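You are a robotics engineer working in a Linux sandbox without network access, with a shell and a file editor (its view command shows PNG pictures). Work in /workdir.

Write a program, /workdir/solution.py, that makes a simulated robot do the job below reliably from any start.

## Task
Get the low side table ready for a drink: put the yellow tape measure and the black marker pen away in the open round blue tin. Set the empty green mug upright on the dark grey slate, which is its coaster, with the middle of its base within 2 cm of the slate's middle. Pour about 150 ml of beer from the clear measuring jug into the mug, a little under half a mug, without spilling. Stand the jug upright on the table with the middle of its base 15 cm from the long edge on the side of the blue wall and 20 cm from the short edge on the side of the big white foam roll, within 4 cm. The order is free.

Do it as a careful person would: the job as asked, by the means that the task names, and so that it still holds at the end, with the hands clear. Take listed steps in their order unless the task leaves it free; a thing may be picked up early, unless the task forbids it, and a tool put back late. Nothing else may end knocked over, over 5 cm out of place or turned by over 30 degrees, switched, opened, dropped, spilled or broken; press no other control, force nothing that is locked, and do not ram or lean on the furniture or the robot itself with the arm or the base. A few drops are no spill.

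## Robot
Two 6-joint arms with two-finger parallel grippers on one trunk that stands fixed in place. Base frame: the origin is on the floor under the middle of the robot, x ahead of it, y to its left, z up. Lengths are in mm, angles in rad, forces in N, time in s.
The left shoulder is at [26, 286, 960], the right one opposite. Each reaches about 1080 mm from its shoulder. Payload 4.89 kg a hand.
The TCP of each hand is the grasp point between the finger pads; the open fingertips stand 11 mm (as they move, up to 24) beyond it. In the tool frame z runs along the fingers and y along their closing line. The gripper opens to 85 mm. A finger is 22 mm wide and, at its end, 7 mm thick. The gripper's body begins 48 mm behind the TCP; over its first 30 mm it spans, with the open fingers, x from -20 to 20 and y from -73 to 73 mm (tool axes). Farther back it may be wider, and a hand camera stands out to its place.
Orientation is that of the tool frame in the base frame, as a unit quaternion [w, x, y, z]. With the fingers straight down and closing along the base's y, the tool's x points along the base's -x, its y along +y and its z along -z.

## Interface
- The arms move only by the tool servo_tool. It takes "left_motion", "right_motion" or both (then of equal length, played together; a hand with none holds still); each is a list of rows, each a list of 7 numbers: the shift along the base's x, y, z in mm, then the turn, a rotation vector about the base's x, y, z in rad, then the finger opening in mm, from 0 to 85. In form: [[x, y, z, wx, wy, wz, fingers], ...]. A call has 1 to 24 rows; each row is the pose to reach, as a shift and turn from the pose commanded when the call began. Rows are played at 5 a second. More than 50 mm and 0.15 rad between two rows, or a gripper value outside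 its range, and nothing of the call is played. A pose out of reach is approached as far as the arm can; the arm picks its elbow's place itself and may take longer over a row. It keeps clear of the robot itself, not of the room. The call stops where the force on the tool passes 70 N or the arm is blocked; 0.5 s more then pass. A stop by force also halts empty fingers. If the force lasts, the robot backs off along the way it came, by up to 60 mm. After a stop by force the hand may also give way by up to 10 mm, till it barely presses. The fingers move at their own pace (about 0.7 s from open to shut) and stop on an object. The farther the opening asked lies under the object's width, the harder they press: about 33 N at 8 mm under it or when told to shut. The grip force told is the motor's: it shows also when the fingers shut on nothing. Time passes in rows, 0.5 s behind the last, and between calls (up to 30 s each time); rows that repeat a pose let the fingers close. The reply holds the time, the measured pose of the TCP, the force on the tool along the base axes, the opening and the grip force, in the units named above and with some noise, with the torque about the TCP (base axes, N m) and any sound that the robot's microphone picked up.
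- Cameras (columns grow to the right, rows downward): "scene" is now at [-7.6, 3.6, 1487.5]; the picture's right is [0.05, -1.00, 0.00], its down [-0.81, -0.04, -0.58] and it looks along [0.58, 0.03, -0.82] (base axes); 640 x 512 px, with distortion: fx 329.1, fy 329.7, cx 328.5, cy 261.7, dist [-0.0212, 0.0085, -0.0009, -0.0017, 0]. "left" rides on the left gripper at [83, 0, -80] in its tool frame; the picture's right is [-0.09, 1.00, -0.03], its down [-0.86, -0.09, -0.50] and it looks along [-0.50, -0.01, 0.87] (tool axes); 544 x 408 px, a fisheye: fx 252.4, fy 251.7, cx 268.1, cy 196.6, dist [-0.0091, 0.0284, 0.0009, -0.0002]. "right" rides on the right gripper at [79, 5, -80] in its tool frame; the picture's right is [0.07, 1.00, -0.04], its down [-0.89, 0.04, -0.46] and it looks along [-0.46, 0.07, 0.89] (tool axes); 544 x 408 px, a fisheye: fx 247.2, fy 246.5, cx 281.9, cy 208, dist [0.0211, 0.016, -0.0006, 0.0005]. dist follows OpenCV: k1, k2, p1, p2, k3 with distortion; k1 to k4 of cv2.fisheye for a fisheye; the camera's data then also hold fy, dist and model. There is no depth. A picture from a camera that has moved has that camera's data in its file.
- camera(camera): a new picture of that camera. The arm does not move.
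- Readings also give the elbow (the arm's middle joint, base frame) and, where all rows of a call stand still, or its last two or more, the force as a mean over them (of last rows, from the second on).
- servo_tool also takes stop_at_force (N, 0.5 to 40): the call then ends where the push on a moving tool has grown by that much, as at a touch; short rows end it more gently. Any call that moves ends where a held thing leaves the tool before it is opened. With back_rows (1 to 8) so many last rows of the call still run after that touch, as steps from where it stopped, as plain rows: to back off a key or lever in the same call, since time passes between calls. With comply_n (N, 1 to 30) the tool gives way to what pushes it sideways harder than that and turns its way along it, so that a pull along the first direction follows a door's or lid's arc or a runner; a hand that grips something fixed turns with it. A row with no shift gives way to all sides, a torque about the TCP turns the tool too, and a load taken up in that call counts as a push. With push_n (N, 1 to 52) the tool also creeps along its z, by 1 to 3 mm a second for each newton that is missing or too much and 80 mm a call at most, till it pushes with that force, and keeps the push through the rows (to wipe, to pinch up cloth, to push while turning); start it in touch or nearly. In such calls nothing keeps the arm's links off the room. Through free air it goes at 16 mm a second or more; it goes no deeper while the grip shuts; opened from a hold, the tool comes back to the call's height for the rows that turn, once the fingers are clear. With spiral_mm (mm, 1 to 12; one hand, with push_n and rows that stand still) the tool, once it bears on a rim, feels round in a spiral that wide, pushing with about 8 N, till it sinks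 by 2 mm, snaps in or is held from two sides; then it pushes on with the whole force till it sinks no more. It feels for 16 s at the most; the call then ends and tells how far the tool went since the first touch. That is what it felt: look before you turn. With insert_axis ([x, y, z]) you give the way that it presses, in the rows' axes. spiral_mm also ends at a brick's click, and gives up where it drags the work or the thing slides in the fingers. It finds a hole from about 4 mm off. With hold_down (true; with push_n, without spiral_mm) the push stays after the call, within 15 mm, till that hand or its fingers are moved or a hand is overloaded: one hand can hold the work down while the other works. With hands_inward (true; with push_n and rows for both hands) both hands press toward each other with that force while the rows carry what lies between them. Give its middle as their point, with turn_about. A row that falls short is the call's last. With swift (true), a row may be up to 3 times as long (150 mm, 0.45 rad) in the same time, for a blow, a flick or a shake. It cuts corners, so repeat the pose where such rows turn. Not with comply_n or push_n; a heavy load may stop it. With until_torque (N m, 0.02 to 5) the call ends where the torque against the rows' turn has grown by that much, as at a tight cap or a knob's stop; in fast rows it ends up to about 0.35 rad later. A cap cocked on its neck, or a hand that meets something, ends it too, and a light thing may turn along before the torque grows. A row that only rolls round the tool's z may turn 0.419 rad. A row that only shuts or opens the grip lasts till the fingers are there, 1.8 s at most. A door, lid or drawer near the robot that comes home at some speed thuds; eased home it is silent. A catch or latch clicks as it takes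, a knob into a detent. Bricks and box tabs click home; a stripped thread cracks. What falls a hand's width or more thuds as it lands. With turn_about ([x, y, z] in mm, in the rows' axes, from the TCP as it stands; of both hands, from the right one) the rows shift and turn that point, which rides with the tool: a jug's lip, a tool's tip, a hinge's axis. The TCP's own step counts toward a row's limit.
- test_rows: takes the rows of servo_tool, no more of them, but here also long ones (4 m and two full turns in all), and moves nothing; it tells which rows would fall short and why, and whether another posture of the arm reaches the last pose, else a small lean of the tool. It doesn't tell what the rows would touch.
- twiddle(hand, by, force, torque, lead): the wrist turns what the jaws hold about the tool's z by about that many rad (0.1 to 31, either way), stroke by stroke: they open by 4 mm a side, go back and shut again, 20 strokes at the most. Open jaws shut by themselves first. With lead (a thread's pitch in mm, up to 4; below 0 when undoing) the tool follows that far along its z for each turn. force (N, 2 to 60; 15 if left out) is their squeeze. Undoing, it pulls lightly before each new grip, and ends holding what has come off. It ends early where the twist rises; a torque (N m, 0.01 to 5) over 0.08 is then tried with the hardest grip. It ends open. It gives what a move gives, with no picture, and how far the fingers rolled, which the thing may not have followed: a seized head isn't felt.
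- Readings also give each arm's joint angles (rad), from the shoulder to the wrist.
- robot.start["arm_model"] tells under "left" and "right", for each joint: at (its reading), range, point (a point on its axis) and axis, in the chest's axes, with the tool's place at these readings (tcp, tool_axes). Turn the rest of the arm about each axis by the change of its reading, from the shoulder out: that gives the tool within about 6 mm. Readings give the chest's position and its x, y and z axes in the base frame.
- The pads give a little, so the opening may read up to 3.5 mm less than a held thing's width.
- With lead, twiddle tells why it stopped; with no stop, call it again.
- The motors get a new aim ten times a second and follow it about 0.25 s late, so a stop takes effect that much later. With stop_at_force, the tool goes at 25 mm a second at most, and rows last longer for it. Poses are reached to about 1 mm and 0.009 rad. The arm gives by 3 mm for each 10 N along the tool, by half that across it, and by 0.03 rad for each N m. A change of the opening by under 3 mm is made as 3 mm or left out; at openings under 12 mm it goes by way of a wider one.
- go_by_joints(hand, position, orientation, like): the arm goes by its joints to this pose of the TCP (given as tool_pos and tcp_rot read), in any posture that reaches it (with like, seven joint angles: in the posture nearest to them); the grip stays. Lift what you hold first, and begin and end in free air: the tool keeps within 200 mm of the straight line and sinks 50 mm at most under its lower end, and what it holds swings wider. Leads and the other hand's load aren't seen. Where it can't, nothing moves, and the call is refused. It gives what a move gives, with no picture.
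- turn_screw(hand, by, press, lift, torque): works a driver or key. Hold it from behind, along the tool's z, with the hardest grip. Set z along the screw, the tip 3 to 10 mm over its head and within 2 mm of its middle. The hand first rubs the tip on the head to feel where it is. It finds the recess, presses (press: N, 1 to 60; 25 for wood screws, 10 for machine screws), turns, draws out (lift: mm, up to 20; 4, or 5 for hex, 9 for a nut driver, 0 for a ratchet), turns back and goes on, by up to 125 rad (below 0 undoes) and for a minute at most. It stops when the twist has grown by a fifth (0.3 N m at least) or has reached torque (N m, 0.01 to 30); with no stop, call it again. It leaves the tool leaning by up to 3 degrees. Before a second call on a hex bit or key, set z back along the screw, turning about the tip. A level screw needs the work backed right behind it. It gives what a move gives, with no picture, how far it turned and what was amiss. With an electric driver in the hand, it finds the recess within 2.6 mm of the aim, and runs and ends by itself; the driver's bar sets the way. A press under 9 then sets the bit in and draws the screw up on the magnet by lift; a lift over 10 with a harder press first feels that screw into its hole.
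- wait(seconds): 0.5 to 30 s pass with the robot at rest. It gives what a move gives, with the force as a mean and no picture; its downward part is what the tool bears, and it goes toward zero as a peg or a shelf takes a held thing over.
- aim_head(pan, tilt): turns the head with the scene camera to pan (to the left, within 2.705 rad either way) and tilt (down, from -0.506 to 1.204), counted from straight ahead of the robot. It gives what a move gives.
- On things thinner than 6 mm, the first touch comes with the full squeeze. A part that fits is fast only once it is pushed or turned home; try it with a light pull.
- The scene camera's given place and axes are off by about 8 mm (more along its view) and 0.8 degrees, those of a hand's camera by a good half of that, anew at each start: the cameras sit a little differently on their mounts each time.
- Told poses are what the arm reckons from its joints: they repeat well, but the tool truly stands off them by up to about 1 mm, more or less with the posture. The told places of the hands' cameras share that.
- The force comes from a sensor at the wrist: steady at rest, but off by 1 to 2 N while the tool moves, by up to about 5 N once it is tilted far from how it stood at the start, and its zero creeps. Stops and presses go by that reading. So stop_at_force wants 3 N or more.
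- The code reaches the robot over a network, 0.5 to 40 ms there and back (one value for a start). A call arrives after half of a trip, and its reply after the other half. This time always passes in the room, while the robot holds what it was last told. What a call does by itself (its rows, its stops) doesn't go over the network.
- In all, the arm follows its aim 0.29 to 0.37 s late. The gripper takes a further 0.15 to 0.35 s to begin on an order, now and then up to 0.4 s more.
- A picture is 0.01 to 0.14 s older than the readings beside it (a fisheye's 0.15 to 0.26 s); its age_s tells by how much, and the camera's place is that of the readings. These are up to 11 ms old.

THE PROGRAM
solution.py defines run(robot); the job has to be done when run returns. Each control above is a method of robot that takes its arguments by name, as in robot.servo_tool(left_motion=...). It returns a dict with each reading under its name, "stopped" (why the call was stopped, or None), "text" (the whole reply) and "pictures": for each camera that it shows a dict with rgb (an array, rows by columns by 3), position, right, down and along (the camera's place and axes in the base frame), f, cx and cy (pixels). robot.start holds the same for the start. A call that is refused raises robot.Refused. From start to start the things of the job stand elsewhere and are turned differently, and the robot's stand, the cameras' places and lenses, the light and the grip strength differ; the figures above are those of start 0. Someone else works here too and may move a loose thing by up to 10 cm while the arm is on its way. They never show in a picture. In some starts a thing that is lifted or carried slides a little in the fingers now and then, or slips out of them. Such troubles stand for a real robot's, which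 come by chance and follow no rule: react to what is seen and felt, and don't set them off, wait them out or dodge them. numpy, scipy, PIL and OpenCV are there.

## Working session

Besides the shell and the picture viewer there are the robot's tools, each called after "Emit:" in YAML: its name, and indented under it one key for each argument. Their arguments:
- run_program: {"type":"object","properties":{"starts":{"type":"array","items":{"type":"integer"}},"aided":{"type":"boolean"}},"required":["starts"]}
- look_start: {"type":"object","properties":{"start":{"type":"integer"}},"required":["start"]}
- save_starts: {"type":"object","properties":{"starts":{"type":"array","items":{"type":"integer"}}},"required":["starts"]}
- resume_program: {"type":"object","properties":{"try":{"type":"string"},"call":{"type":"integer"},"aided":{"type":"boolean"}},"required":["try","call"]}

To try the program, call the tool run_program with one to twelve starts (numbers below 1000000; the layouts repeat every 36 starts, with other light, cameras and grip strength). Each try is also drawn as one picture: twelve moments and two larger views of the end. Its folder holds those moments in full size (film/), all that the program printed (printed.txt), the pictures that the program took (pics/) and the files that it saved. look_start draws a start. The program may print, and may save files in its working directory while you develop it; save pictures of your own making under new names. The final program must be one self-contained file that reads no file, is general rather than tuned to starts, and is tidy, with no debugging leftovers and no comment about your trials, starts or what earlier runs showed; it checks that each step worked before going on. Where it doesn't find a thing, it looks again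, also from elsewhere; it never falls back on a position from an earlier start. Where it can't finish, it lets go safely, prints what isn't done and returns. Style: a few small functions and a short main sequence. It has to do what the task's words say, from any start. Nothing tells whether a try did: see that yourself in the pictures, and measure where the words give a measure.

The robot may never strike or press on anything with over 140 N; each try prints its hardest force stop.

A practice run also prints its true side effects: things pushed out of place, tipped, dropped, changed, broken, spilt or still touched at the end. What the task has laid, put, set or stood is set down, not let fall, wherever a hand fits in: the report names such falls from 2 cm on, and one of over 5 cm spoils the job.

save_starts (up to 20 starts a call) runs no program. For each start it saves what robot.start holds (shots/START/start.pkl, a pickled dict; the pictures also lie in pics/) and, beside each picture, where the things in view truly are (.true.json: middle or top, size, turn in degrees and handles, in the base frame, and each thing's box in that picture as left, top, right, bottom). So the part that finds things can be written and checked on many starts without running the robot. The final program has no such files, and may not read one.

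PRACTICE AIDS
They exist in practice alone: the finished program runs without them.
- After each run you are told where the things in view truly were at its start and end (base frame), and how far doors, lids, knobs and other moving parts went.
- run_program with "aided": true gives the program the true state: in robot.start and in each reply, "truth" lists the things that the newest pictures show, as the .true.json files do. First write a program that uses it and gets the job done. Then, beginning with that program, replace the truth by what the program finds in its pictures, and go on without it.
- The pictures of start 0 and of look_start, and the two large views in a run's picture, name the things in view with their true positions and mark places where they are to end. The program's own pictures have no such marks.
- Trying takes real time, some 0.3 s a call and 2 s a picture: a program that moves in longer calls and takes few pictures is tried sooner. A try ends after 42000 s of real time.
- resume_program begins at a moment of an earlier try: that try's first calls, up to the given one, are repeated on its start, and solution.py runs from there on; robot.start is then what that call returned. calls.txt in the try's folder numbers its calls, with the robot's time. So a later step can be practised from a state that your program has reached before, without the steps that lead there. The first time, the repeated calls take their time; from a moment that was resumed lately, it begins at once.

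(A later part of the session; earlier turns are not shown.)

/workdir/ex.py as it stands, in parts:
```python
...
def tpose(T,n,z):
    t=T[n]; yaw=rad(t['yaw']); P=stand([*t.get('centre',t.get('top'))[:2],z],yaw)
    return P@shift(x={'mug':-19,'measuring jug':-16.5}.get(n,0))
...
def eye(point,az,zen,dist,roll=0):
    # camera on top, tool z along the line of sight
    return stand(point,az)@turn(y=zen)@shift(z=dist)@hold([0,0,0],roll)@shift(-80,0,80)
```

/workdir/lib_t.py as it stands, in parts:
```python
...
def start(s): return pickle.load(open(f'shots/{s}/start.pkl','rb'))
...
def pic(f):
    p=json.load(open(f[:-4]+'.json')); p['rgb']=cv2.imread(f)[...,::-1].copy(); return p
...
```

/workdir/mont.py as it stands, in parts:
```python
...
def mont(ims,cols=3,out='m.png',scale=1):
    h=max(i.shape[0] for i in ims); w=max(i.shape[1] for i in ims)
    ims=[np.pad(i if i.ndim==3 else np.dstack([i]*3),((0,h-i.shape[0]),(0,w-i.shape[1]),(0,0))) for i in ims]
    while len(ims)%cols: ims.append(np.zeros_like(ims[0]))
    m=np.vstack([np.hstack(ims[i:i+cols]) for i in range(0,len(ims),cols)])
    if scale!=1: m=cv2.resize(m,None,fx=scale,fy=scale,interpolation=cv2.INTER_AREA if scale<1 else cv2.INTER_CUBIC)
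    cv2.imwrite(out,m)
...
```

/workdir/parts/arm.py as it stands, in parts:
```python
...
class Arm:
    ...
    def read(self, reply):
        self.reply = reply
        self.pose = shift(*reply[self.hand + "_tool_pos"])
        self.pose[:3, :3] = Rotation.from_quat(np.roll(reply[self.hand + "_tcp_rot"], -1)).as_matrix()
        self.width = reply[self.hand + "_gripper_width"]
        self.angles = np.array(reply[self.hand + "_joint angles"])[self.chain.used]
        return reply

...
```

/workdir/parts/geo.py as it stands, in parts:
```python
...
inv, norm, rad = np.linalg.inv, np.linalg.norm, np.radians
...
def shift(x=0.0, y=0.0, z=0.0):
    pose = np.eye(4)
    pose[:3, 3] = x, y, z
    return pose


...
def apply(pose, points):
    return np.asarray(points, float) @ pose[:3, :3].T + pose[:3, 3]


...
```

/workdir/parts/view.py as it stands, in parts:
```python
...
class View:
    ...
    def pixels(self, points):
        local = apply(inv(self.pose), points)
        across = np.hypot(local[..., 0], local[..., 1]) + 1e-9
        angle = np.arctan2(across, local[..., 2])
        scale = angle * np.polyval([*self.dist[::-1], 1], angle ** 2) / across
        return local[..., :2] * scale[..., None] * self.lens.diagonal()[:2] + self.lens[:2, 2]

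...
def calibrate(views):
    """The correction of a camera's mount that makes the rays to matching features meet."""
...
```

View /workdir/m.png

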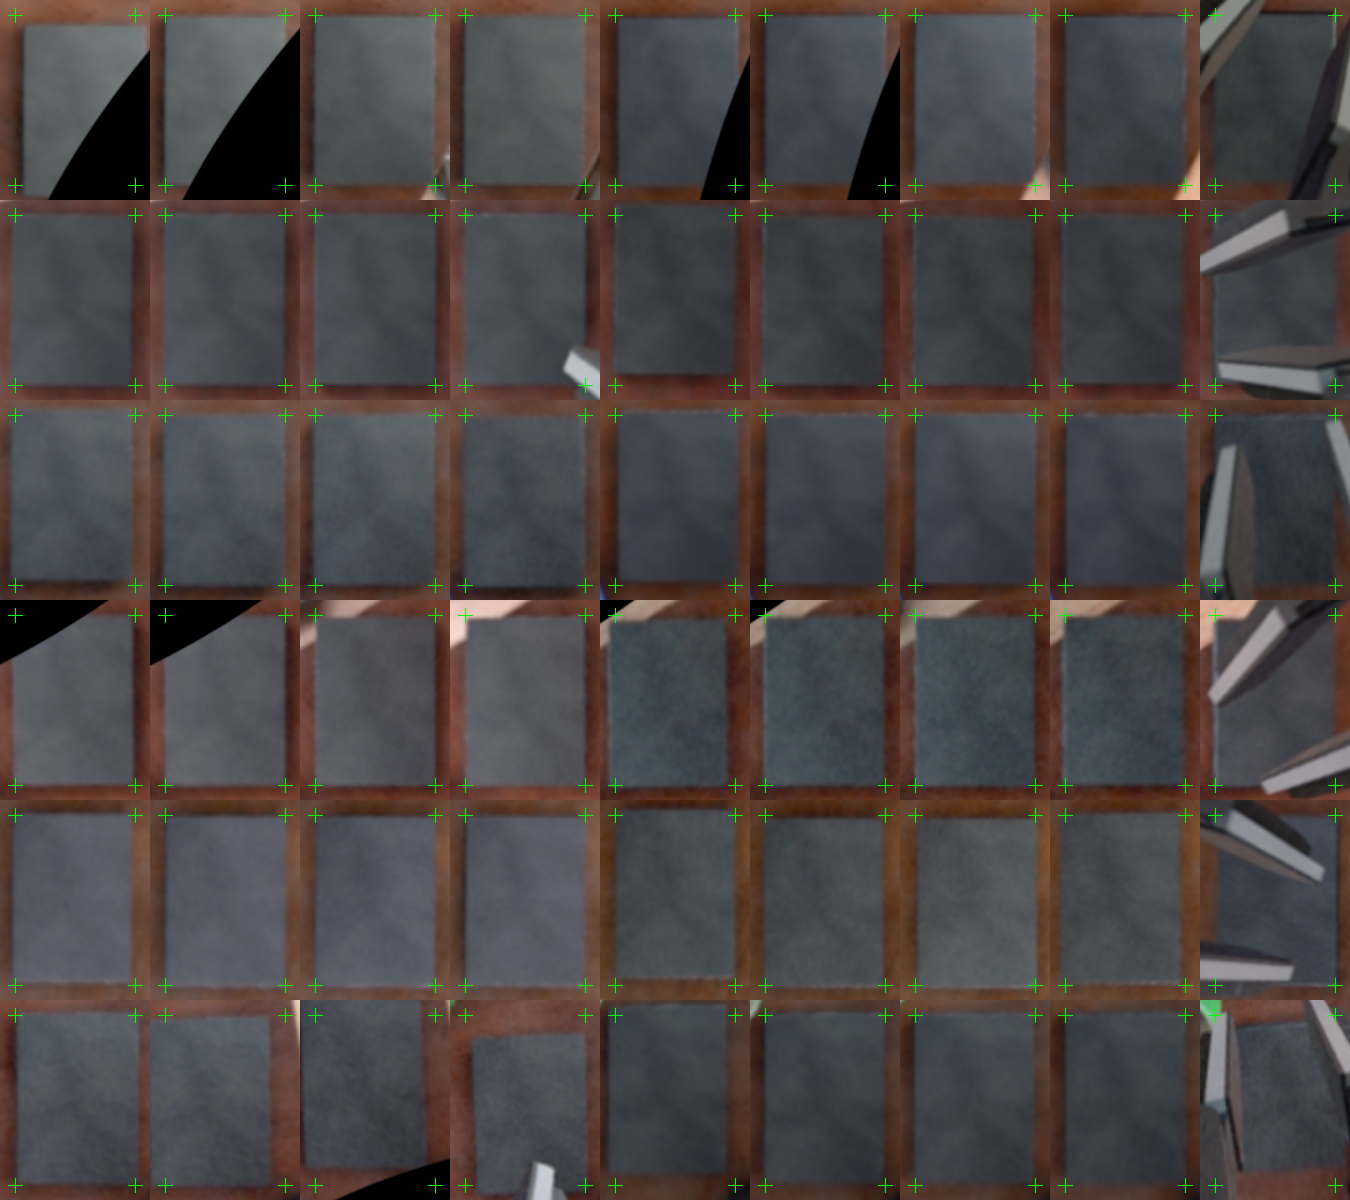

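```bash
cd /workdir && ls && cat parts/geo.py parts/arm.py parts/view.py
```

```text
T.json
arm.py
base.py
data.py
e1.py
e2.py
e3.py
e4.py
e5.py
e6.py
ex.py
lib_t.py
m.png
mock.py
model3.py
mont.py
parts
pics
pv.py
runs
shots
solution.py
start0
t.py
import itertools

import cv2
import numpy as np
from scipy.optimize import least_squares, minimize
from scipy.spatial.transform import Rotation

inv, norm, rad = np.linalg.inv, np.linalg.norm, np.radians


class Trouble(Exception):
    """A step did not work."""


# ---------------------------------------------------------------- geometry

def shift(x=0.0, y=0.0, z=0.0):
    pose = np.eye(4)
    pose[:3, 3] = x, y, z
    return pose


def turn(x=0.0, y=0.0, z=0.0):
    pose = np.eye(4)
    pose[:3, :3] = cv2.Rodrigues(np.array([x, y, z], float))[0]
    return pose


def rotvec(pose):
    return Rotation.from_matrix(pose[:3, :3]).as_rotvec()


def spot(pose):
    return pose[:3, 3]


def heading(pose):
    return np.arctan2(pose[1, 0], pose[0, 0])


def stand(point, yaw=0.0):
    return shift(*point) @ turn(z=yaw)


def apply(pose, points):
    return np.asarray(points, float) @ pose[:3, :3].T + pose[:3, 3]


def apart(a, b):
    """Level distance between two poses."""
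    return norm(spot(a)[:2] - spot(b)[:2])


def ring(radius, z, count=48):
    a = np.linspace(0, 2 * np.pi, count, endpoint=False)
    return np.c_[radius * np.cos(a), radius * np.sin(a), np.full(count, z)]


def line(a, b, pace=1.0, long_way=False):
    """Eased poses from a to b, turning about the vertical the short or the long way round."""
    quat = Rotation.from_matrix((b @ inv(a))[:3, :3]).as_quat(canonical=True)
    twist = 2 * np.arctan2(quat[2], quat[3])
    swing = rotvec(turn(z=-twist) @ b @ inv(a))
    twist -= long_way * np.copysign(2 * np.pi, twist)
    way = spot(b) - spot(a)
    count = int(max(norm(way) / 30, (abs(twist) + norm(swing)) / 0.088) / pace) + 1
    parts = (1 - np.cos(np.pi * np.arange(1, count + 1) / count)) / 2
    return [stand(spot(a) + t * way, t * twist) @ turn(*t * swing) @ shift(*-spot(a)) @ a for t in parts]


# ---------------------------------------------------------------- arms

def hold(point, yaw=0.0, lean=0.0):
    """Tool pose with the fingers down and closing across yaw; a lean tips them toward yaw."""
    return stand(point, yaw) @ turn(y=np.pi - lean)


class Chain:
    """The joints of one arm."""

    def __init__(self, start, hand):
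        model, axes, chest = start["arm_model"][hand], np.array(start["chest axes"]), start["chest position"]
        self.used = np.ptp(model["range"], axis=1) > 0
        self.zero, self.range = np.array(model["at"])[self.used], np.array(model["range"])[self.used]
        self.points = np.array(model["point"])[self.used] @ axes + chest
        self.axes = np.array(model["axis"])[self.used] @ axes
        self.tool = shift(*np.array(model["tcp"]) @ axes + chest)
        self.tool[:3, :3] = (np.array(model["tool_axes"]) @ axes).T

    def forward(self, angles):
        pose, points, axes = np.eye(4), [], []
        for point, axis, angle in zip(self.points, self.axes, angles - self.zero):
            points.append(apply(pose, point))
            axes.append(pose[:3, :3] @ axis)
            pose = pose @ shift(*point) @ turn(*axis * angle) @ shift(*-point)
        return pose @ self.tool, np.array(points), np.array(axes)

    def solve(self, goal, angles):
        """Joint angles near the given ones that reach goal and the joints' places, or None."""
        for _ in range(12):
            tool, points, axes = self.forward(angles)
            error = np.r_[(spot(goal) - spot(tool)) / 300, rotvec(goal @ inv(tool))]
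            if norm(error) < 0.004:
                roomy = (np.abs(angles - self.range.mean(1)) < np.ptp(self.range, axis=1) / 2 - 0.06).all()
                return (angles, points) if roomy and angles[2] > 0.3 and abs(np.sin(angles[4])) > 0.35 else None
            jacobian = np.r_[np.cross(axes, spot(tool) - points).T / 300, axes.T]
            angles = angles + jacobian.T @ np.linalg.solve(jacobian @ jacobian.T + 1e-3 * np.eye(6), error)
        return None


class Arm:
    def __init__(self, robot, hand):
        self.robot, self.hand, self.side = robot, hand, 1 if hand == "left" else -1
        self.chain = Chain(robot.start, hand)
        self.opening = 85.0
        self.table = None
        self.read(robot.start)

    def read(self, reply):
        self.reply = reply
        self.pose = shift(*reply[self.hand + "_tool_pos"])
        self.pose[:3, :3] = Rotation.from_quat(np.roll(reply[self.hand + "_tcp_rot"], -1)).as_matrix()
        self.width = reply[self.hand + "_gripper_width"]
        self.angles = np.array(reply[self.hand + "_joint angles"])[self.chain.used]
        return reply

    def keeps_clear(self, joints):
        """Low joints have to stay over the table or close beside it, since furniture stands around it."""
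        if self.table is None:
            return True
        x, y, z = apply(inv(self.table), joints[3:]).T
        return bool(((z > 560) | (x < -400) | ((np.abs(y) < 490) & (x < 290))).all())

    def follow(self, poses, angles):
        for pose in poses:
            solved = self.chain.solve(pose, angles)
            if solved is None or not self.keeps_clear(solved[1]):
                return None
            angles = solved[0]
        return angles

    def route(self, stops, grip=np.eye(4), pace=1.0, begin=None):
        """Tool poses that lead what is held at grip through the stops, and the last joint angles, or None."""
        here, angles = begin or (self.pose, self.angles)
        poses = [here]
        for stop in stops:
            for long_way in (False, True):
                leg = [pose @ grip for pose in line(poses[-1] @ inv(grip), stop, pace, long_way)]
                reached = self.follow(leg, angles)
                if reached is not None:
                    break
            else:
                return None
            poses, angles = poses + leg, reached
        return poses[1:], angles

    def can(self, stops, grip=np.eye(4)):
        first = self.route([stops[0] @ grip], pace=4)
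        return bool(first and self.route(stops[1:], grip, 4, (first[0][-1], first[1])))

    def play(self, poses, **options):
        """Plays tool poses; returns why they were stopped, or None."""
        for i in range(0, len(poses), 24):
            rows = [[*spot(pose) - spot(self.pose), *rotvec(pose @ inv(self.pose)), self.opening] for pose in poses[i:i + 24]]
            reply = self.read(self.robot.servo_tool(**{self.hand + "_motion": np.array(rows).tolist()}, **options))
            if reply["stopped"]:
                return reply["stopped"]
        return None

    def move(self, *stops, grip=np.eye(4), pace=1.0, **options):
        route = self.route(stops, grip, pace)
        if route is None:
            raise Trouble("the %s arm cannot get there" % self.hand)
        stopped = self.play(route[0], **options)
        if stopped and not options:
            raise Trouble(stopped)
        return stopped

    def fingers(self, opening):
        self.opening = float(opening)
        self.play([self.pose] * 3)

    def weigh(self, seconds=1.0):
        return -self.read(self.robot.wait(seconds=seconds))[self.hand + "_mean force"][2]


# ---------------------------------------------------------------- pictures

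class View:
    """A fisheye picture, with the camera's pose and the pixels that the own hand leaves free."""

    def __init__(self, picture, mount=np.eye(4), hand=()):
        self.rgb = cv2.GaussianBlur(np.asarray(picture["rgb"], np.float32), (0, 0), 0.7)
        self.pose = shift(*picture["position"])
        self.pose[:3, :3] = np.array([picture["right"], picture["down"], picture["along"]]).T
        self.pose = self.pose @ mount
        self.lens = np.array([[picture["f"], 0, picture["cx"]], [0, picture["fy"], picture["cy"]], [0, 0, 1]])
        self.dist = np.array(picture["dist"], float)
        rows, columns = np.indices(self.rgb.shape[:2])
        self.free = np.float32(np.hypot(columns - picture["cx"], rows - picture["cy"]) < 1.08 * picture["f"])
        for part in hand:
            cv2.fillConvexPoly(self.free, cv2.convexHull(np.int32(self.pixels(part))), 0)

    def pixels(self, points):
        local = apply(inv(self.pose), points)
        across = np.hypot(local[..., 0], local[..., 1]) + 1e-9
        angle = np.arctan2(across, local[..., 2])
        scale = angle * np.polyval([*self.dist[::-1], 1], angle ** 2) / across
        return local[..., :2] * scale[..., None] * self.lens.diagonal()[:2] + self.lens[:2, 2]

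    def rays(self, pixels):
        """Unit rays in the camera's own axes."""
        flat = cv2.fisheye.undistortPoints(np.array(pixels, float).reshape(-1, 1, 2), self.lens, self.dist)[:, 0]
        rays = np.c_[flat, np.ones(len(flat))]
        return rays / norm(rays, axis=1)[:, None]

    def sample(self, points):
        """Colours at a two-dimensional array of points, and how far each is in view."""
        pixels = np.float32(self.pixels(points))
        return tuple(cv2.remap(image, pixels, None, cv2.INTER_LINEAR) for image in (self.rgb, self.free))


def calibrate(views):
    """The correction of a camera's mount that makes the rays to matching features meet."""
    sift, contrast = cv2.SIFT_create(contrastThreshold=0.02), cv2.createCLAHE(3.0, (4, 4))
    features = [sift.detectAndCompute(contrast.apply(np.uint8(16 * np.sqrt(0.99 * view.rgb.mean(2)))), np.uint8(view.free))
                for view in views]
    pairs = []
    for (a, (keys_a, marks_a)), (b, (keys_b, marks_b)) in itertools.combinations(zip(views, features), 2):
        matches = [best for best, second in cv2.BFMatcher().knnMatch(marks_a, marks_b, k=2) if best.distance < 0.75 * second.distance]
        if matches:
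            pairs.append((a.pose, a.rays([keys_a[m.queryIdx].pt for m in matches]),
                          b.pose, b.rays([keys_b[m.trainIdx].pt for m in matches])))

    def mount(x):
        return shift(*4 * x[:3]) @ turn(*0.008 * x[3:])

    def misses(x):
        result = [0.3 * x]
        for a, rays_a, b, rays_b in pairs:
            a, b = a @ mount(x), b @ mount(x)
            rays_a, rays_b, base = rays_a @ a[:3, :3].T, rays_b @ b[:3, :3].T, spot(b) - spot(a)
            across_a, across_b = np.cross(base, rays_a), np.cross(base, rays_b)
            result.append(250 * (across_a * rays_b).sum(1) / np.hypot(norm(across_a, axis=1), norm(across_b, axis=1)))
        return np.concatenate(result)

    x = np.zeros(6)
    for pixels in (3, 1, 0.4):
        x = least_squares(misses, x, loss="cauchy", f_scale=pixels).x
    print([len(p[1]) for p in pairs], (np.abs(misses(x)) < 0.7).sum(), x.round(2))  #DBG
    return mount(x)
```

```bash
cd /workdir && cat data.py ex.py e6.py e5.py lib_t.py mont.py mock.py; nproc; free -g
```

```text
from lib_t import *; from mont import mont
for f in ('geo','view'): exec(open(f'parts/{f}.py').read())
exec(open('ex.py').read())
def load(d):
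    T=json.load(open(d+'/T.json')); V={}
    for h in ('left','right'):
        P=[pic(f) for f in sorted(glob.glob(f'{d}/pics/*{h}.png'))]
        m=calibrate([View(p) for p in P[:4]]); V[h]=[View(p,m) for p in P]; V[h+'0']=[View(p) for p in P]; V[h+'m']=m
    return T,V
def gam(im): return (255*(np.clip(im,0,255)/255.)**0.6).astype(np.uint8)[...,::-1].copy()
def tdict(r): return {t['name']+('_top' if 'top' in t else ''):t for t in r['truth']}
def say(a,m): print(m,'t',a.reply['time'],spot(a.pose),'w',a.width,a.reply[a.hand+'_grasp_force'],'F',a.reply.get(a.hand+'_mean force'),a.reply[a.hand+'_wrist_torque'])
def tpose(T,n,z):
    t=T[n]; yaw=rad(t['yaw']); P=stand([*t.get('centre',t.get('top'))[:2],z],yaw)
    return P@shift(x={'mug':-19,'measuring jug':-16.5}.get(n,0))
def snap(a,n=None):
    T=tdict(a.robot.camera(camera=a.hand))
    if n and n in T: print('   ',n,T[n]['centre'],T[n]['yaw'],T[n]['tilt'])
    return T
def up(h,p): return shift(z=h)@p
def transfer(a,src,dsts,grips,opening,lift,name,rel):
    for g,d in itertools.product(grips,dsts):
        if a.can([up(110,src),src,up(lift,src),up(lift,d),d,up(110,d)],g): break
    else: raise Trouble('no plan '+name)
    a.opening=opening
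    top=up(110,src)@g
    a.move(up(max(0,spot(a.table)[2]+230-spot(top)[2]),top),top); w0=a.weigh(); src=tpose(snap(a,name),name,spot(src)[2])
    a.move(up(35,src)@g); print(a.move(src@g,stop_at_force=6)); a.fingers(0); a.weigh(); say(a,'grip '+name); snap(a,name)
    a.move(up(lift,src),grip=g,pace=.4); print('weight',a.weigh()-w0); snap(a,name)
    a.move(up(lift,d),up(12,d),grip=g,pace=.7); a.weigh(); snap(a,name)
    print(a.move(up(-10,d),grip=g,pace=.1,stop_at_force=4)); print('set at',spot(a.pose@inv(g))-spot(d))
    a.fingers(rel); a.move(up(spot(a.table)[2]+230-spot(a.pose)[2],a.pose)); a.weigh(.5); return snap(a,name)
def tipped(mug,h,tilt,off=12,high=25):
    return stand(spot(mug),h)@shift(off,0,95+high)@turn(y=-rad(tilt))@shift(70,0,-145)
def rimgrip(psi,y,lean=0): return turn(z=rad(psi))@shift(58,0,138)@turn(y=rad(4.3))@hold([0,0,0],rad(y),rad(lean))
def eye(point,az,zen,dist,roll=0):
    # camera on top, tool z along the line of sight
    return stand(point,az)@turn(y=zen)@shift(z=dist)@hold([0,0,0],roll)@shift(-80,0,80)
def run(robot):
    T=tdict(robot.start); z=T['low side table_top']['top'][2]
    R=Arm(robot,'right'); L=Arm(robot,'left')
    def shot(a,*p):
        a.play(a.route(p)[0]+[p[-1]]*2); return snap(a)
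    L.opening=R.opening=30
    R.move(hold([430,-300,850]))
    for a in (L,R):
        s=a.side
        for p in (hold([760,100*s,850]),hold([700,-40*s,780],-1.2*s,-.1),hold([620,180*s,760],1.1*s,-.5)): shot(a,p)
        if a is L:
            for n in ('tape measure','marker pen'):
                P=tpose(T,n,z)@turn(z=np.pi/2*(n=='marker pen'))
                for y in (0,np.pi):
                    if a.route([P@hold([0,0,200],y)]): shot(a,P@hold([0,0,200],y)); break
            L.move(hold([430,320,850]))
    for n in ('mug','measuring jug'):
        P=tpose(T,n,z)
        for l in (0,.3,.5):
            p=hold(spot(P)+[-20,35,220],0,l)
            if R.route([p]): shot(R,p); break
    import json; json.dump(T,open('T.json','w'))
OFF,HIGH=15,26
def run(robot):
    z=448; J='measuring jug'
    R=Arm(robot,'right'); L=Arm(robot,'left'); R.opening=0
    mug=stand([580,72,457],rad(8))@shift(-19)
    g=rimgrip(-32,90); h=rad(-15)
    def go(*ts):
        R.play([tipped(mug,h,t,OFF,HIGH)@g for t in ts]); print(ts[-1],R.reply['time'],R.reply['right_force'],end='; '); snap(L,J)
    go(43,48,53,56); go(58,60); go(61.5,63); go(64.5,66); go(67.5,69); snap(R); go(66,60,53,48)
    R.move(tipped(mug,h,0,70,65),grip=g); snap(L,J); snap(R)
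import json,pickle,numpy as np
def truth(s):
    T={}
    for c in ('scene','left','right'):
        for t in json.load(open(f'shots/{s}/pics/000_{c}.true.json'))['things']:
            k=t['name']+('_top' if 'top' in t else '')
            T[k]=t
    return T
def start(s): return pickle.load(open(f'shots/{s}/start.pkl','rb'))
import cv2,glob
def pic(f):
    p=json.load(open(f[:-4]+'.json')); p['rgb']=cv2.imread(f)[...,::-1].copy(); return p
def grid(im,x0,y0,k,step=20):
    im=im.copy()
    for v in range(-400,400,step):
        x=int((v-x0)*k); y=int((y0-v)*k)
        for w in range(-400,400,10):
            cv2.circle(im,(x,int((y0-w)*k)),1,(0,255,0),-1); cv2.circle(im,(int((w-x0)*k),y),1,(0,255,0),-1)
        cv2.putText(im,str(v),(x-10,10),0,0.4,(0,255,255)); cv2.putText(im,str(v),(0,y+4),0,0.4,(0,255,255))
    return im
import cv2,numpy as np,sys,glob
def mont(ims,cols=3,out='m.png',scale=1):
    h=max(i.shape[0] for i in ims); w=max(i.shape[1] for i in ims)
    ims=[np.pad(i if i.ndim==3 else np.dstack([i]*3),((0,h-i.shape[0]),(0,w-i.shape[1]),(0,0))) for i in ims]
    while len(ims)%cols: ims.append(np.zeros_like(ims[0]))
    m=np.vstack([np.hstack(ims[i:i+cols]) for i in range(0,len(ims),cols)])
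    if scale!=1: m=cv2.resize(m,None,fx=scale,fy=scale,interpolation=cv2.INTER_AREA if scale<1 else cv2.INTER_CUBIC)
    cv2.imwrite(out,m)
if __name__=='__main__':
    mont([cv2.imread(f) for f in sys.argv[3:]],int(sys.argv[1]),scale=float(sys.argv[2]))
import sys,numpy as np,runpy
from lib_t import *
from scipy.spatial.transform import Rotation
class Mock:
    Refused=RuntimeError
    def __init__(s,n,M):
        s.M=M; s.start=start(n); s.start['truth']=list(truth(n).values()); s.r=dict(s.start); s.a={h:M['Arm'](s,h) for h in ('left','right')}; s.calls=0
        for h in s.a: s.r[h+'_mean force']=[0,0,0]
    def servo_tool(s,**k):
        s.calls+=1
        for h,a in s.a.items():
            if h+'_motion' in k:
                rows=np.array(k[h+'_motion']); d=np.diff(np.r_[np.zeros((1,7)),rows],axis=0)
                assert np.linalg.norm(d[:,:3],axis=1).max()<50
                Rs=Rotation.from_rotvec(np.r_[np.zeros((1,3)),rows[:,3:6]]); assert (Rs[1:]*Rs[:-1].inv()).magnitude().max()<0.15
                p0=a.pose.copy()
                for r in rows:
                    a.pose=s.M['turn'](*r[3:6])@p0; a.pose[:3,3]=p0[:3,3]+r[:3]; a.angles=a.chain.solve(a.pose,a.angles)[0]
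                s.r[h+'_tool_pos']=list(a.pose[:3,3]); s.r[h+'_tcp_rot']=np.roll(Rotation.from_matrix(a.pose[:3,:3]).as_quat(),1); s.r[h+'_joint angles']=np.insert(a.angles,2,0)
        return dict(s.r)
    def wait(s,**k): return dict(s.r)
    camera=aim_head=wait
if __name__=='__main__':
    M=runpy.run_path('solution.py'); m=Mock(int(sys.argv[1]),M); M['run'](m); print('ok',m.calls)
2
               total        used        free      shared  buff/cache   available
Mem:               3           0           3           0           0           3
Swap:              0           0           0
```

```bash
cd /workdir && ls runs; ls runs/010_start34/pics | grep png; python3 mont.py 3 0.9 runs/010_start34/pics/*left.png runs/010_start34/pics/*right.png
```

```text
003_start2
004_start2
005_start2
006_start3
007_start3
008_start3
009_start3
010_start1
010_start10
010_start13
010_start15
010_start30
010_start34
000_left.png
000_right.png
000_scene.png
004_left.png
006_left.png
010_left.png
014_left.png
018_left.png
022_right.png
025_right.png
029_right.png
032_right.png
034_right.png
```

View /workdir/m.png

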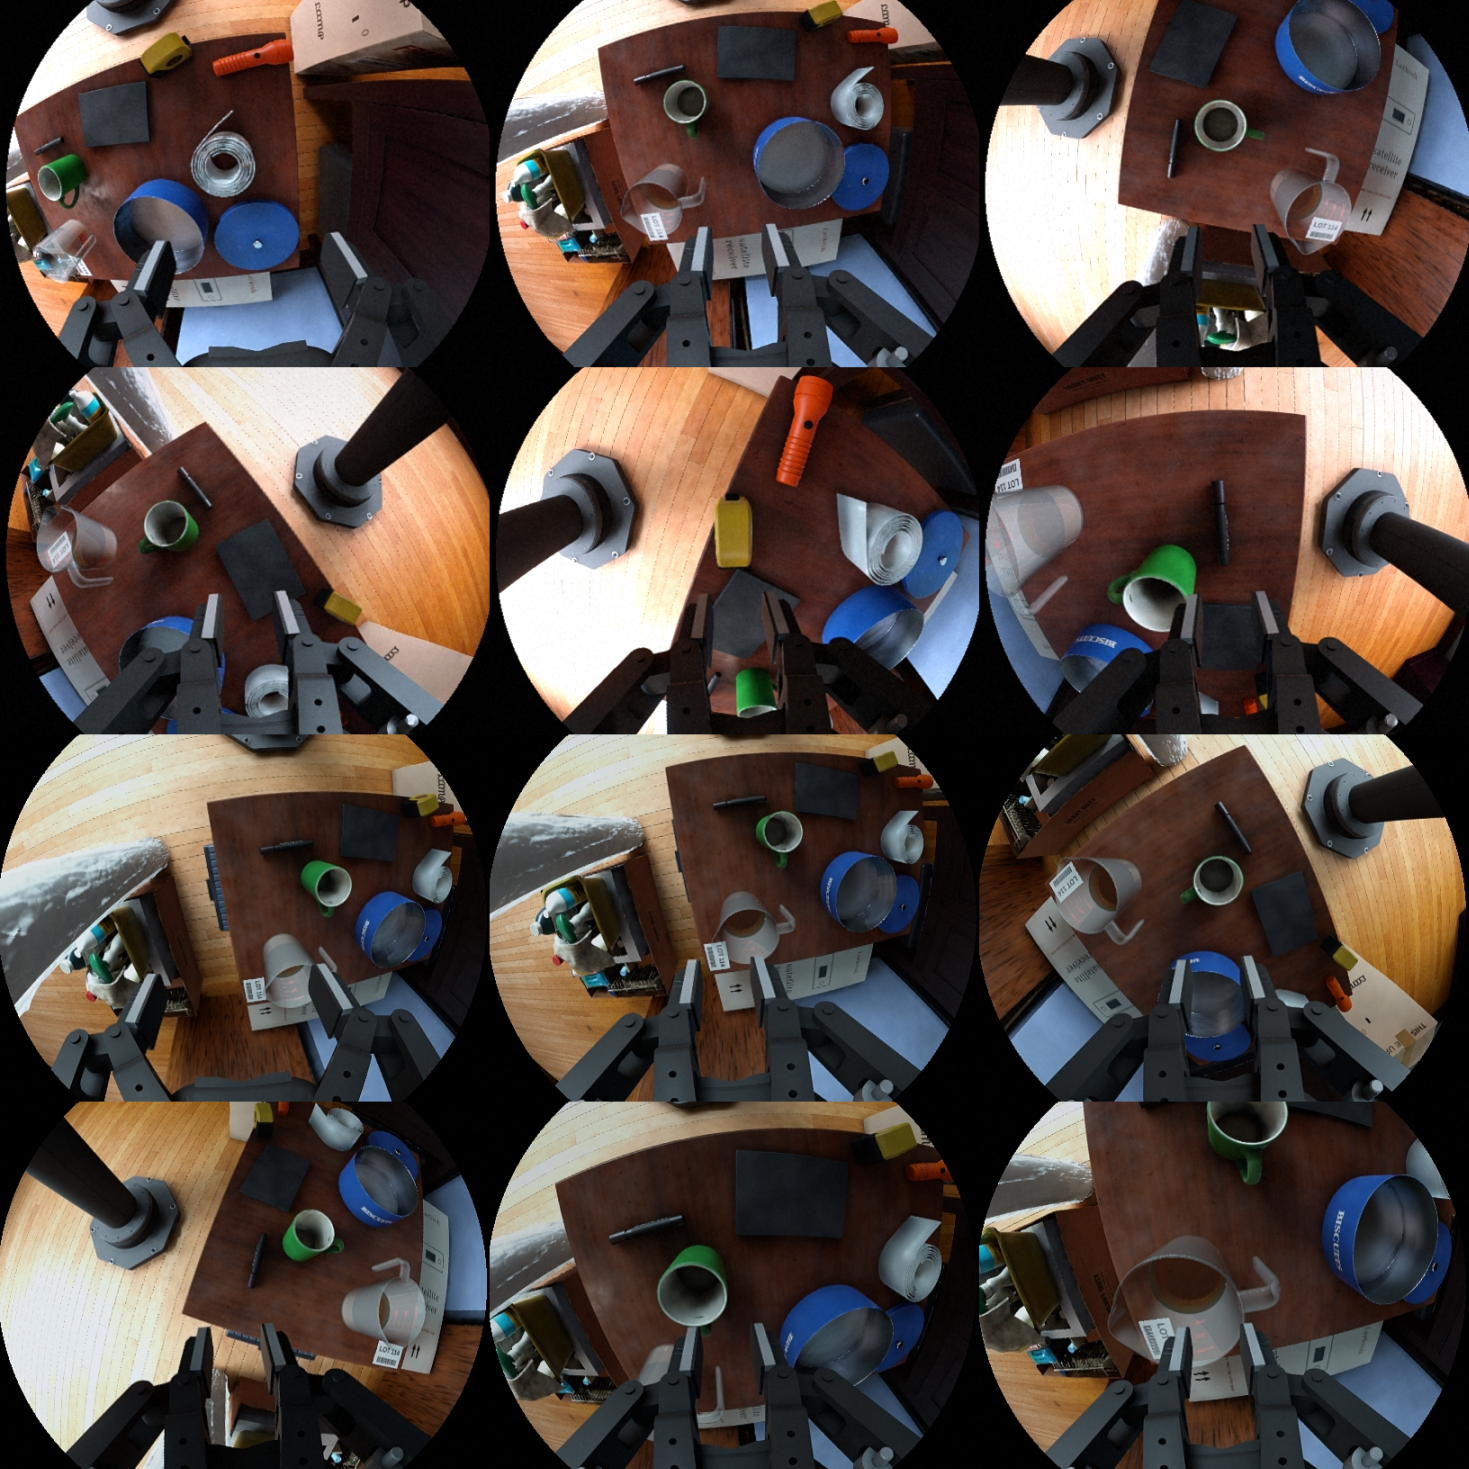

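```bash
cd /workdir && cat runs/010_start34/pics/004_left.json; echo; head -20 runs/010_start34/calls.txt | cut -c1-200; ls runs/010_start34; python3 -c "
from lib_t import *
s=start(0); print(s.keys()); print({k:(v if k!='rgb' else 0) for k,v in s['pictures']['left'].items()})"
```

```text
{"position": [681.9, 97.7, 933.9], "right": [0.019, 0.9984, 0.0538], "down": [0.9168, -0.0389, 0.3974], "along": [0.3988, 0.0418, -0.9161], "f": 235.3, "cx": 278.4, "cy": 208.2, "fy": 234.7, "dist": [0.0174, 0.0022, 0.003, 0.0003], "model": "fisheye", "age_s": 0.223}
1 2.4 s servo_tool
2 5.9 s servo_tool
3 5.9 s camera
4 9.9 s servo_tool
5 9.9 s camera
6 15.4 s servo_tool
7 17.8 s servo_tool
8 17.8 s camera
9 23.2 s servo_tool
10 25.7 s servo_tool
11 25.7 s camera
12 31.1 s servo_tool
13 33.5 s servo_tool
14 33.5 s camera
15 38.2 s servo_tool
16 41.8 s servo_tool
17 41.8 s camera
18 45.8 s servo_tool
19 45.9 s camera
20 51.3 s servo_tool
T.json
calls.txt
film
film.png
pics
printed.txt
solution.py
dict_keys(['stopped', 'text', 'time', 'left_tool_pos', 'left_tcp_rot', 'left_force', 'left_wrist_torque', 'left_gripper_width', 'left_grasp_force', 'left_joint angles', 'left_elbow', 'right_tool_pos', 'right_tcp_rot', 'right_force', 'right_wrist_torque', 'right_gripper_width', 'right_grasp_force', 'right_joint angles', 'right_elbow', 'chest position', 'chest axes', 'head pan, tilt', 'pictures', 'arm_model'])
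{'position': array([555.8, 135.3, 916.6]), 'right': array([0.086 , 0.9958, 0.0336]), 'down': array([ 0.8616, -0.0913,  0.4993]), 'along': array([ 0.5003, -0.014 , -0.8657]), 'f': 252.4, 'cx': 268.1, 'cy': 196.6, 'fy': 251.7, 'dist': array([-0.0091,  0.0284,  0.0009, -0.0002]), 'model': 'fisheye', 'age_s': 0.204, 'rgb': 0}
```

```bash
cd /workdir && python3 - <<'E'
s=open('parts/view.py').read()
s=s.replace('''class View:
    """A fisheye picture, with the camera's pose and the pixels that the own hand leaves free."""

    def __init__(self, picture, mount=np.eye(4), hand=()):''','''def hand_parts(width):
    """Corners of the convex parts of a gripper, in the tool frame."""
    inner, tip = width / 2, 24.5 - 13 * (width / 85) ** 3
    pad = [(12, inner - 1, tip), (12, inner + 9, tip), (12, inner - 1, tip - 38), (14, inner + 17, tip - 38)]
    link = [(20, inner - 2, tip - 38), (16, inner + 30, tip - 42), (16, 68 + width / 14, -63), (20, 4, -68), (20, 60, -78)]
    body = [(20, 30, -48), (38, 40, -78)]
    mirrored = [[(i * x, j * y, z) for x, y, z in part for i in (-1, 1)] for part in (pad, link) for j in (-1, 1)]
    return mirrored + [[(i * x, j * y, z) for x, y, z in body for i in (-1, 1) for j in (-1, 1)]]


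class View:
    """A fisheye picture, with the camera's pose and the pixels that the own hand leaves free."""

    def __init__(self, picture, tool, width, mount=np.eye(4)):''')
s=s.replace('''        for part in hand:
            cv2.fillConvexPoly(self.free, cv2.convexHull(np.int32(self.pixels(part))), 0)
''','''        for part in hand_parts(width):
            cv2.fillConvexPoly(self.free, cv2.convexHull(np.int32(self.pixels(apply(tool, part)))), 0)
        self.free = cv2.erode(self.free, np.ones((7, 7)))
''')
open('parts/view.py','w').write(s)
E
cat > data.py <<'E'
from lib_t import *; from mont import mont
import re
for f in ('geo','view'): exec(open(f'parts/{f}.py').read())
exec(open('ex.py').read())
def campose(p):
    P=shift(*p['position']); P[:3,:3]=np.array([p['right'],p['down'],p['along']]).T; return P
def toolof(n,h,p):
    s=start(n); T=shift(*s[h+'_tool_pos']); T[:3,:3]=Rotation.from_quat(np.roll(s[h+'_tcp_rot'],-1)).as_matrix()
    return campose(p)@inv(campose(s['pictures'][h]))@T
def load(d):
    T=json.load(open(d+'/T.json')); V={}; n=int(re.findall(r'start(\d+)',d)[0])
    for h in ('left','right'):
        P=[pic(f) for f in sorted(glob.glob(f'{d}/pics/*{h}.png'))]
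        mk=lambda m: [View(p,toolof(n,h,p),85 if i==0 else 30,m) for i,p in enumerate(P)]
        V[h+'0']=mk(np.eye(4)); m=calibrate(V[h+'0'][:4]); V[h]=mk(m); V[h+'m']=m
    return T,V
def gam(im): return (255*(np.clip(im,0,255)/255.)**0.6).astype(np.uint8)[...,::-1].copy()
E
cat > t.py <<'E'
from data import *
ims=[]
for d in sorted(glob.glob('runs/010*')):
    T,V=load(d)
    z=T['low side table_top']['top'][2]
    P=apply(tpose(T,'slate',z),[[85,60,9],[-85,60,9],[85,-60,9],[-85,-60,9]])
    for h,i in (('left',0),('right',4)):
        v=V[h][i]; im=gam(v.rgb); im[v.free<.5,2]=200; ims.append(im)
mont(ims,4,scale=.7)
E
python3 t.py
```

```text
[39, 50, 82, 79, 71, 69] 223 [-0.42  0.93  2.37 -0.9  -0.75 -0.37]
[37, 24, 38, 80, 55, 67] 167 [-1.    0.63  0.16 -0.21  0.42  0.6 ]
[56, 40, 97, 94, 99, 85] 320 [ 1.26  0.68  0.5   0.99 -0.21 -0.84]
[102, 61, 120, 93, 71, 97] 356 [-0.64  2.42  1.9   0.12  0.14 -0.57]
[50, 23, 53, 60, 49, 56] 146 [ 1.63 -0.35  0.39  0.41 -0.19 -0.18]
[34, 45, 33, 100, 78, 83] 242 [0.39 0.62 0.33 0.1  0.05 0.41]
[37, 19, 64, 104, 78, 72] 192 [ 0.08  0.05 -0.44 -0.65 -0.33  0.87]
[28, 20, 39, 68, 69, 70] 120 [ 0.46  0.69 -1.19 -0.26  0.01  1.35]
[179, 45, 104, 77, 62, 49] 263 [-1.81 -1.57 -2.73 -1.19  1.01 -0.59]
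[26, 34, 30, 91, 51, 48] 124 [-0.52 -1.97 -1.67 -0.86 -0.15  0.36]
[30, 23, 23, 48, 62, 40] 75 [ 0.54  0.6   1.72  0.47 -0.06 -0.28]
[122, 68, 143, 89, 78, 71] 389 [ 1.14 -0.1  -0.48  1.4   0.33  0.47]
```

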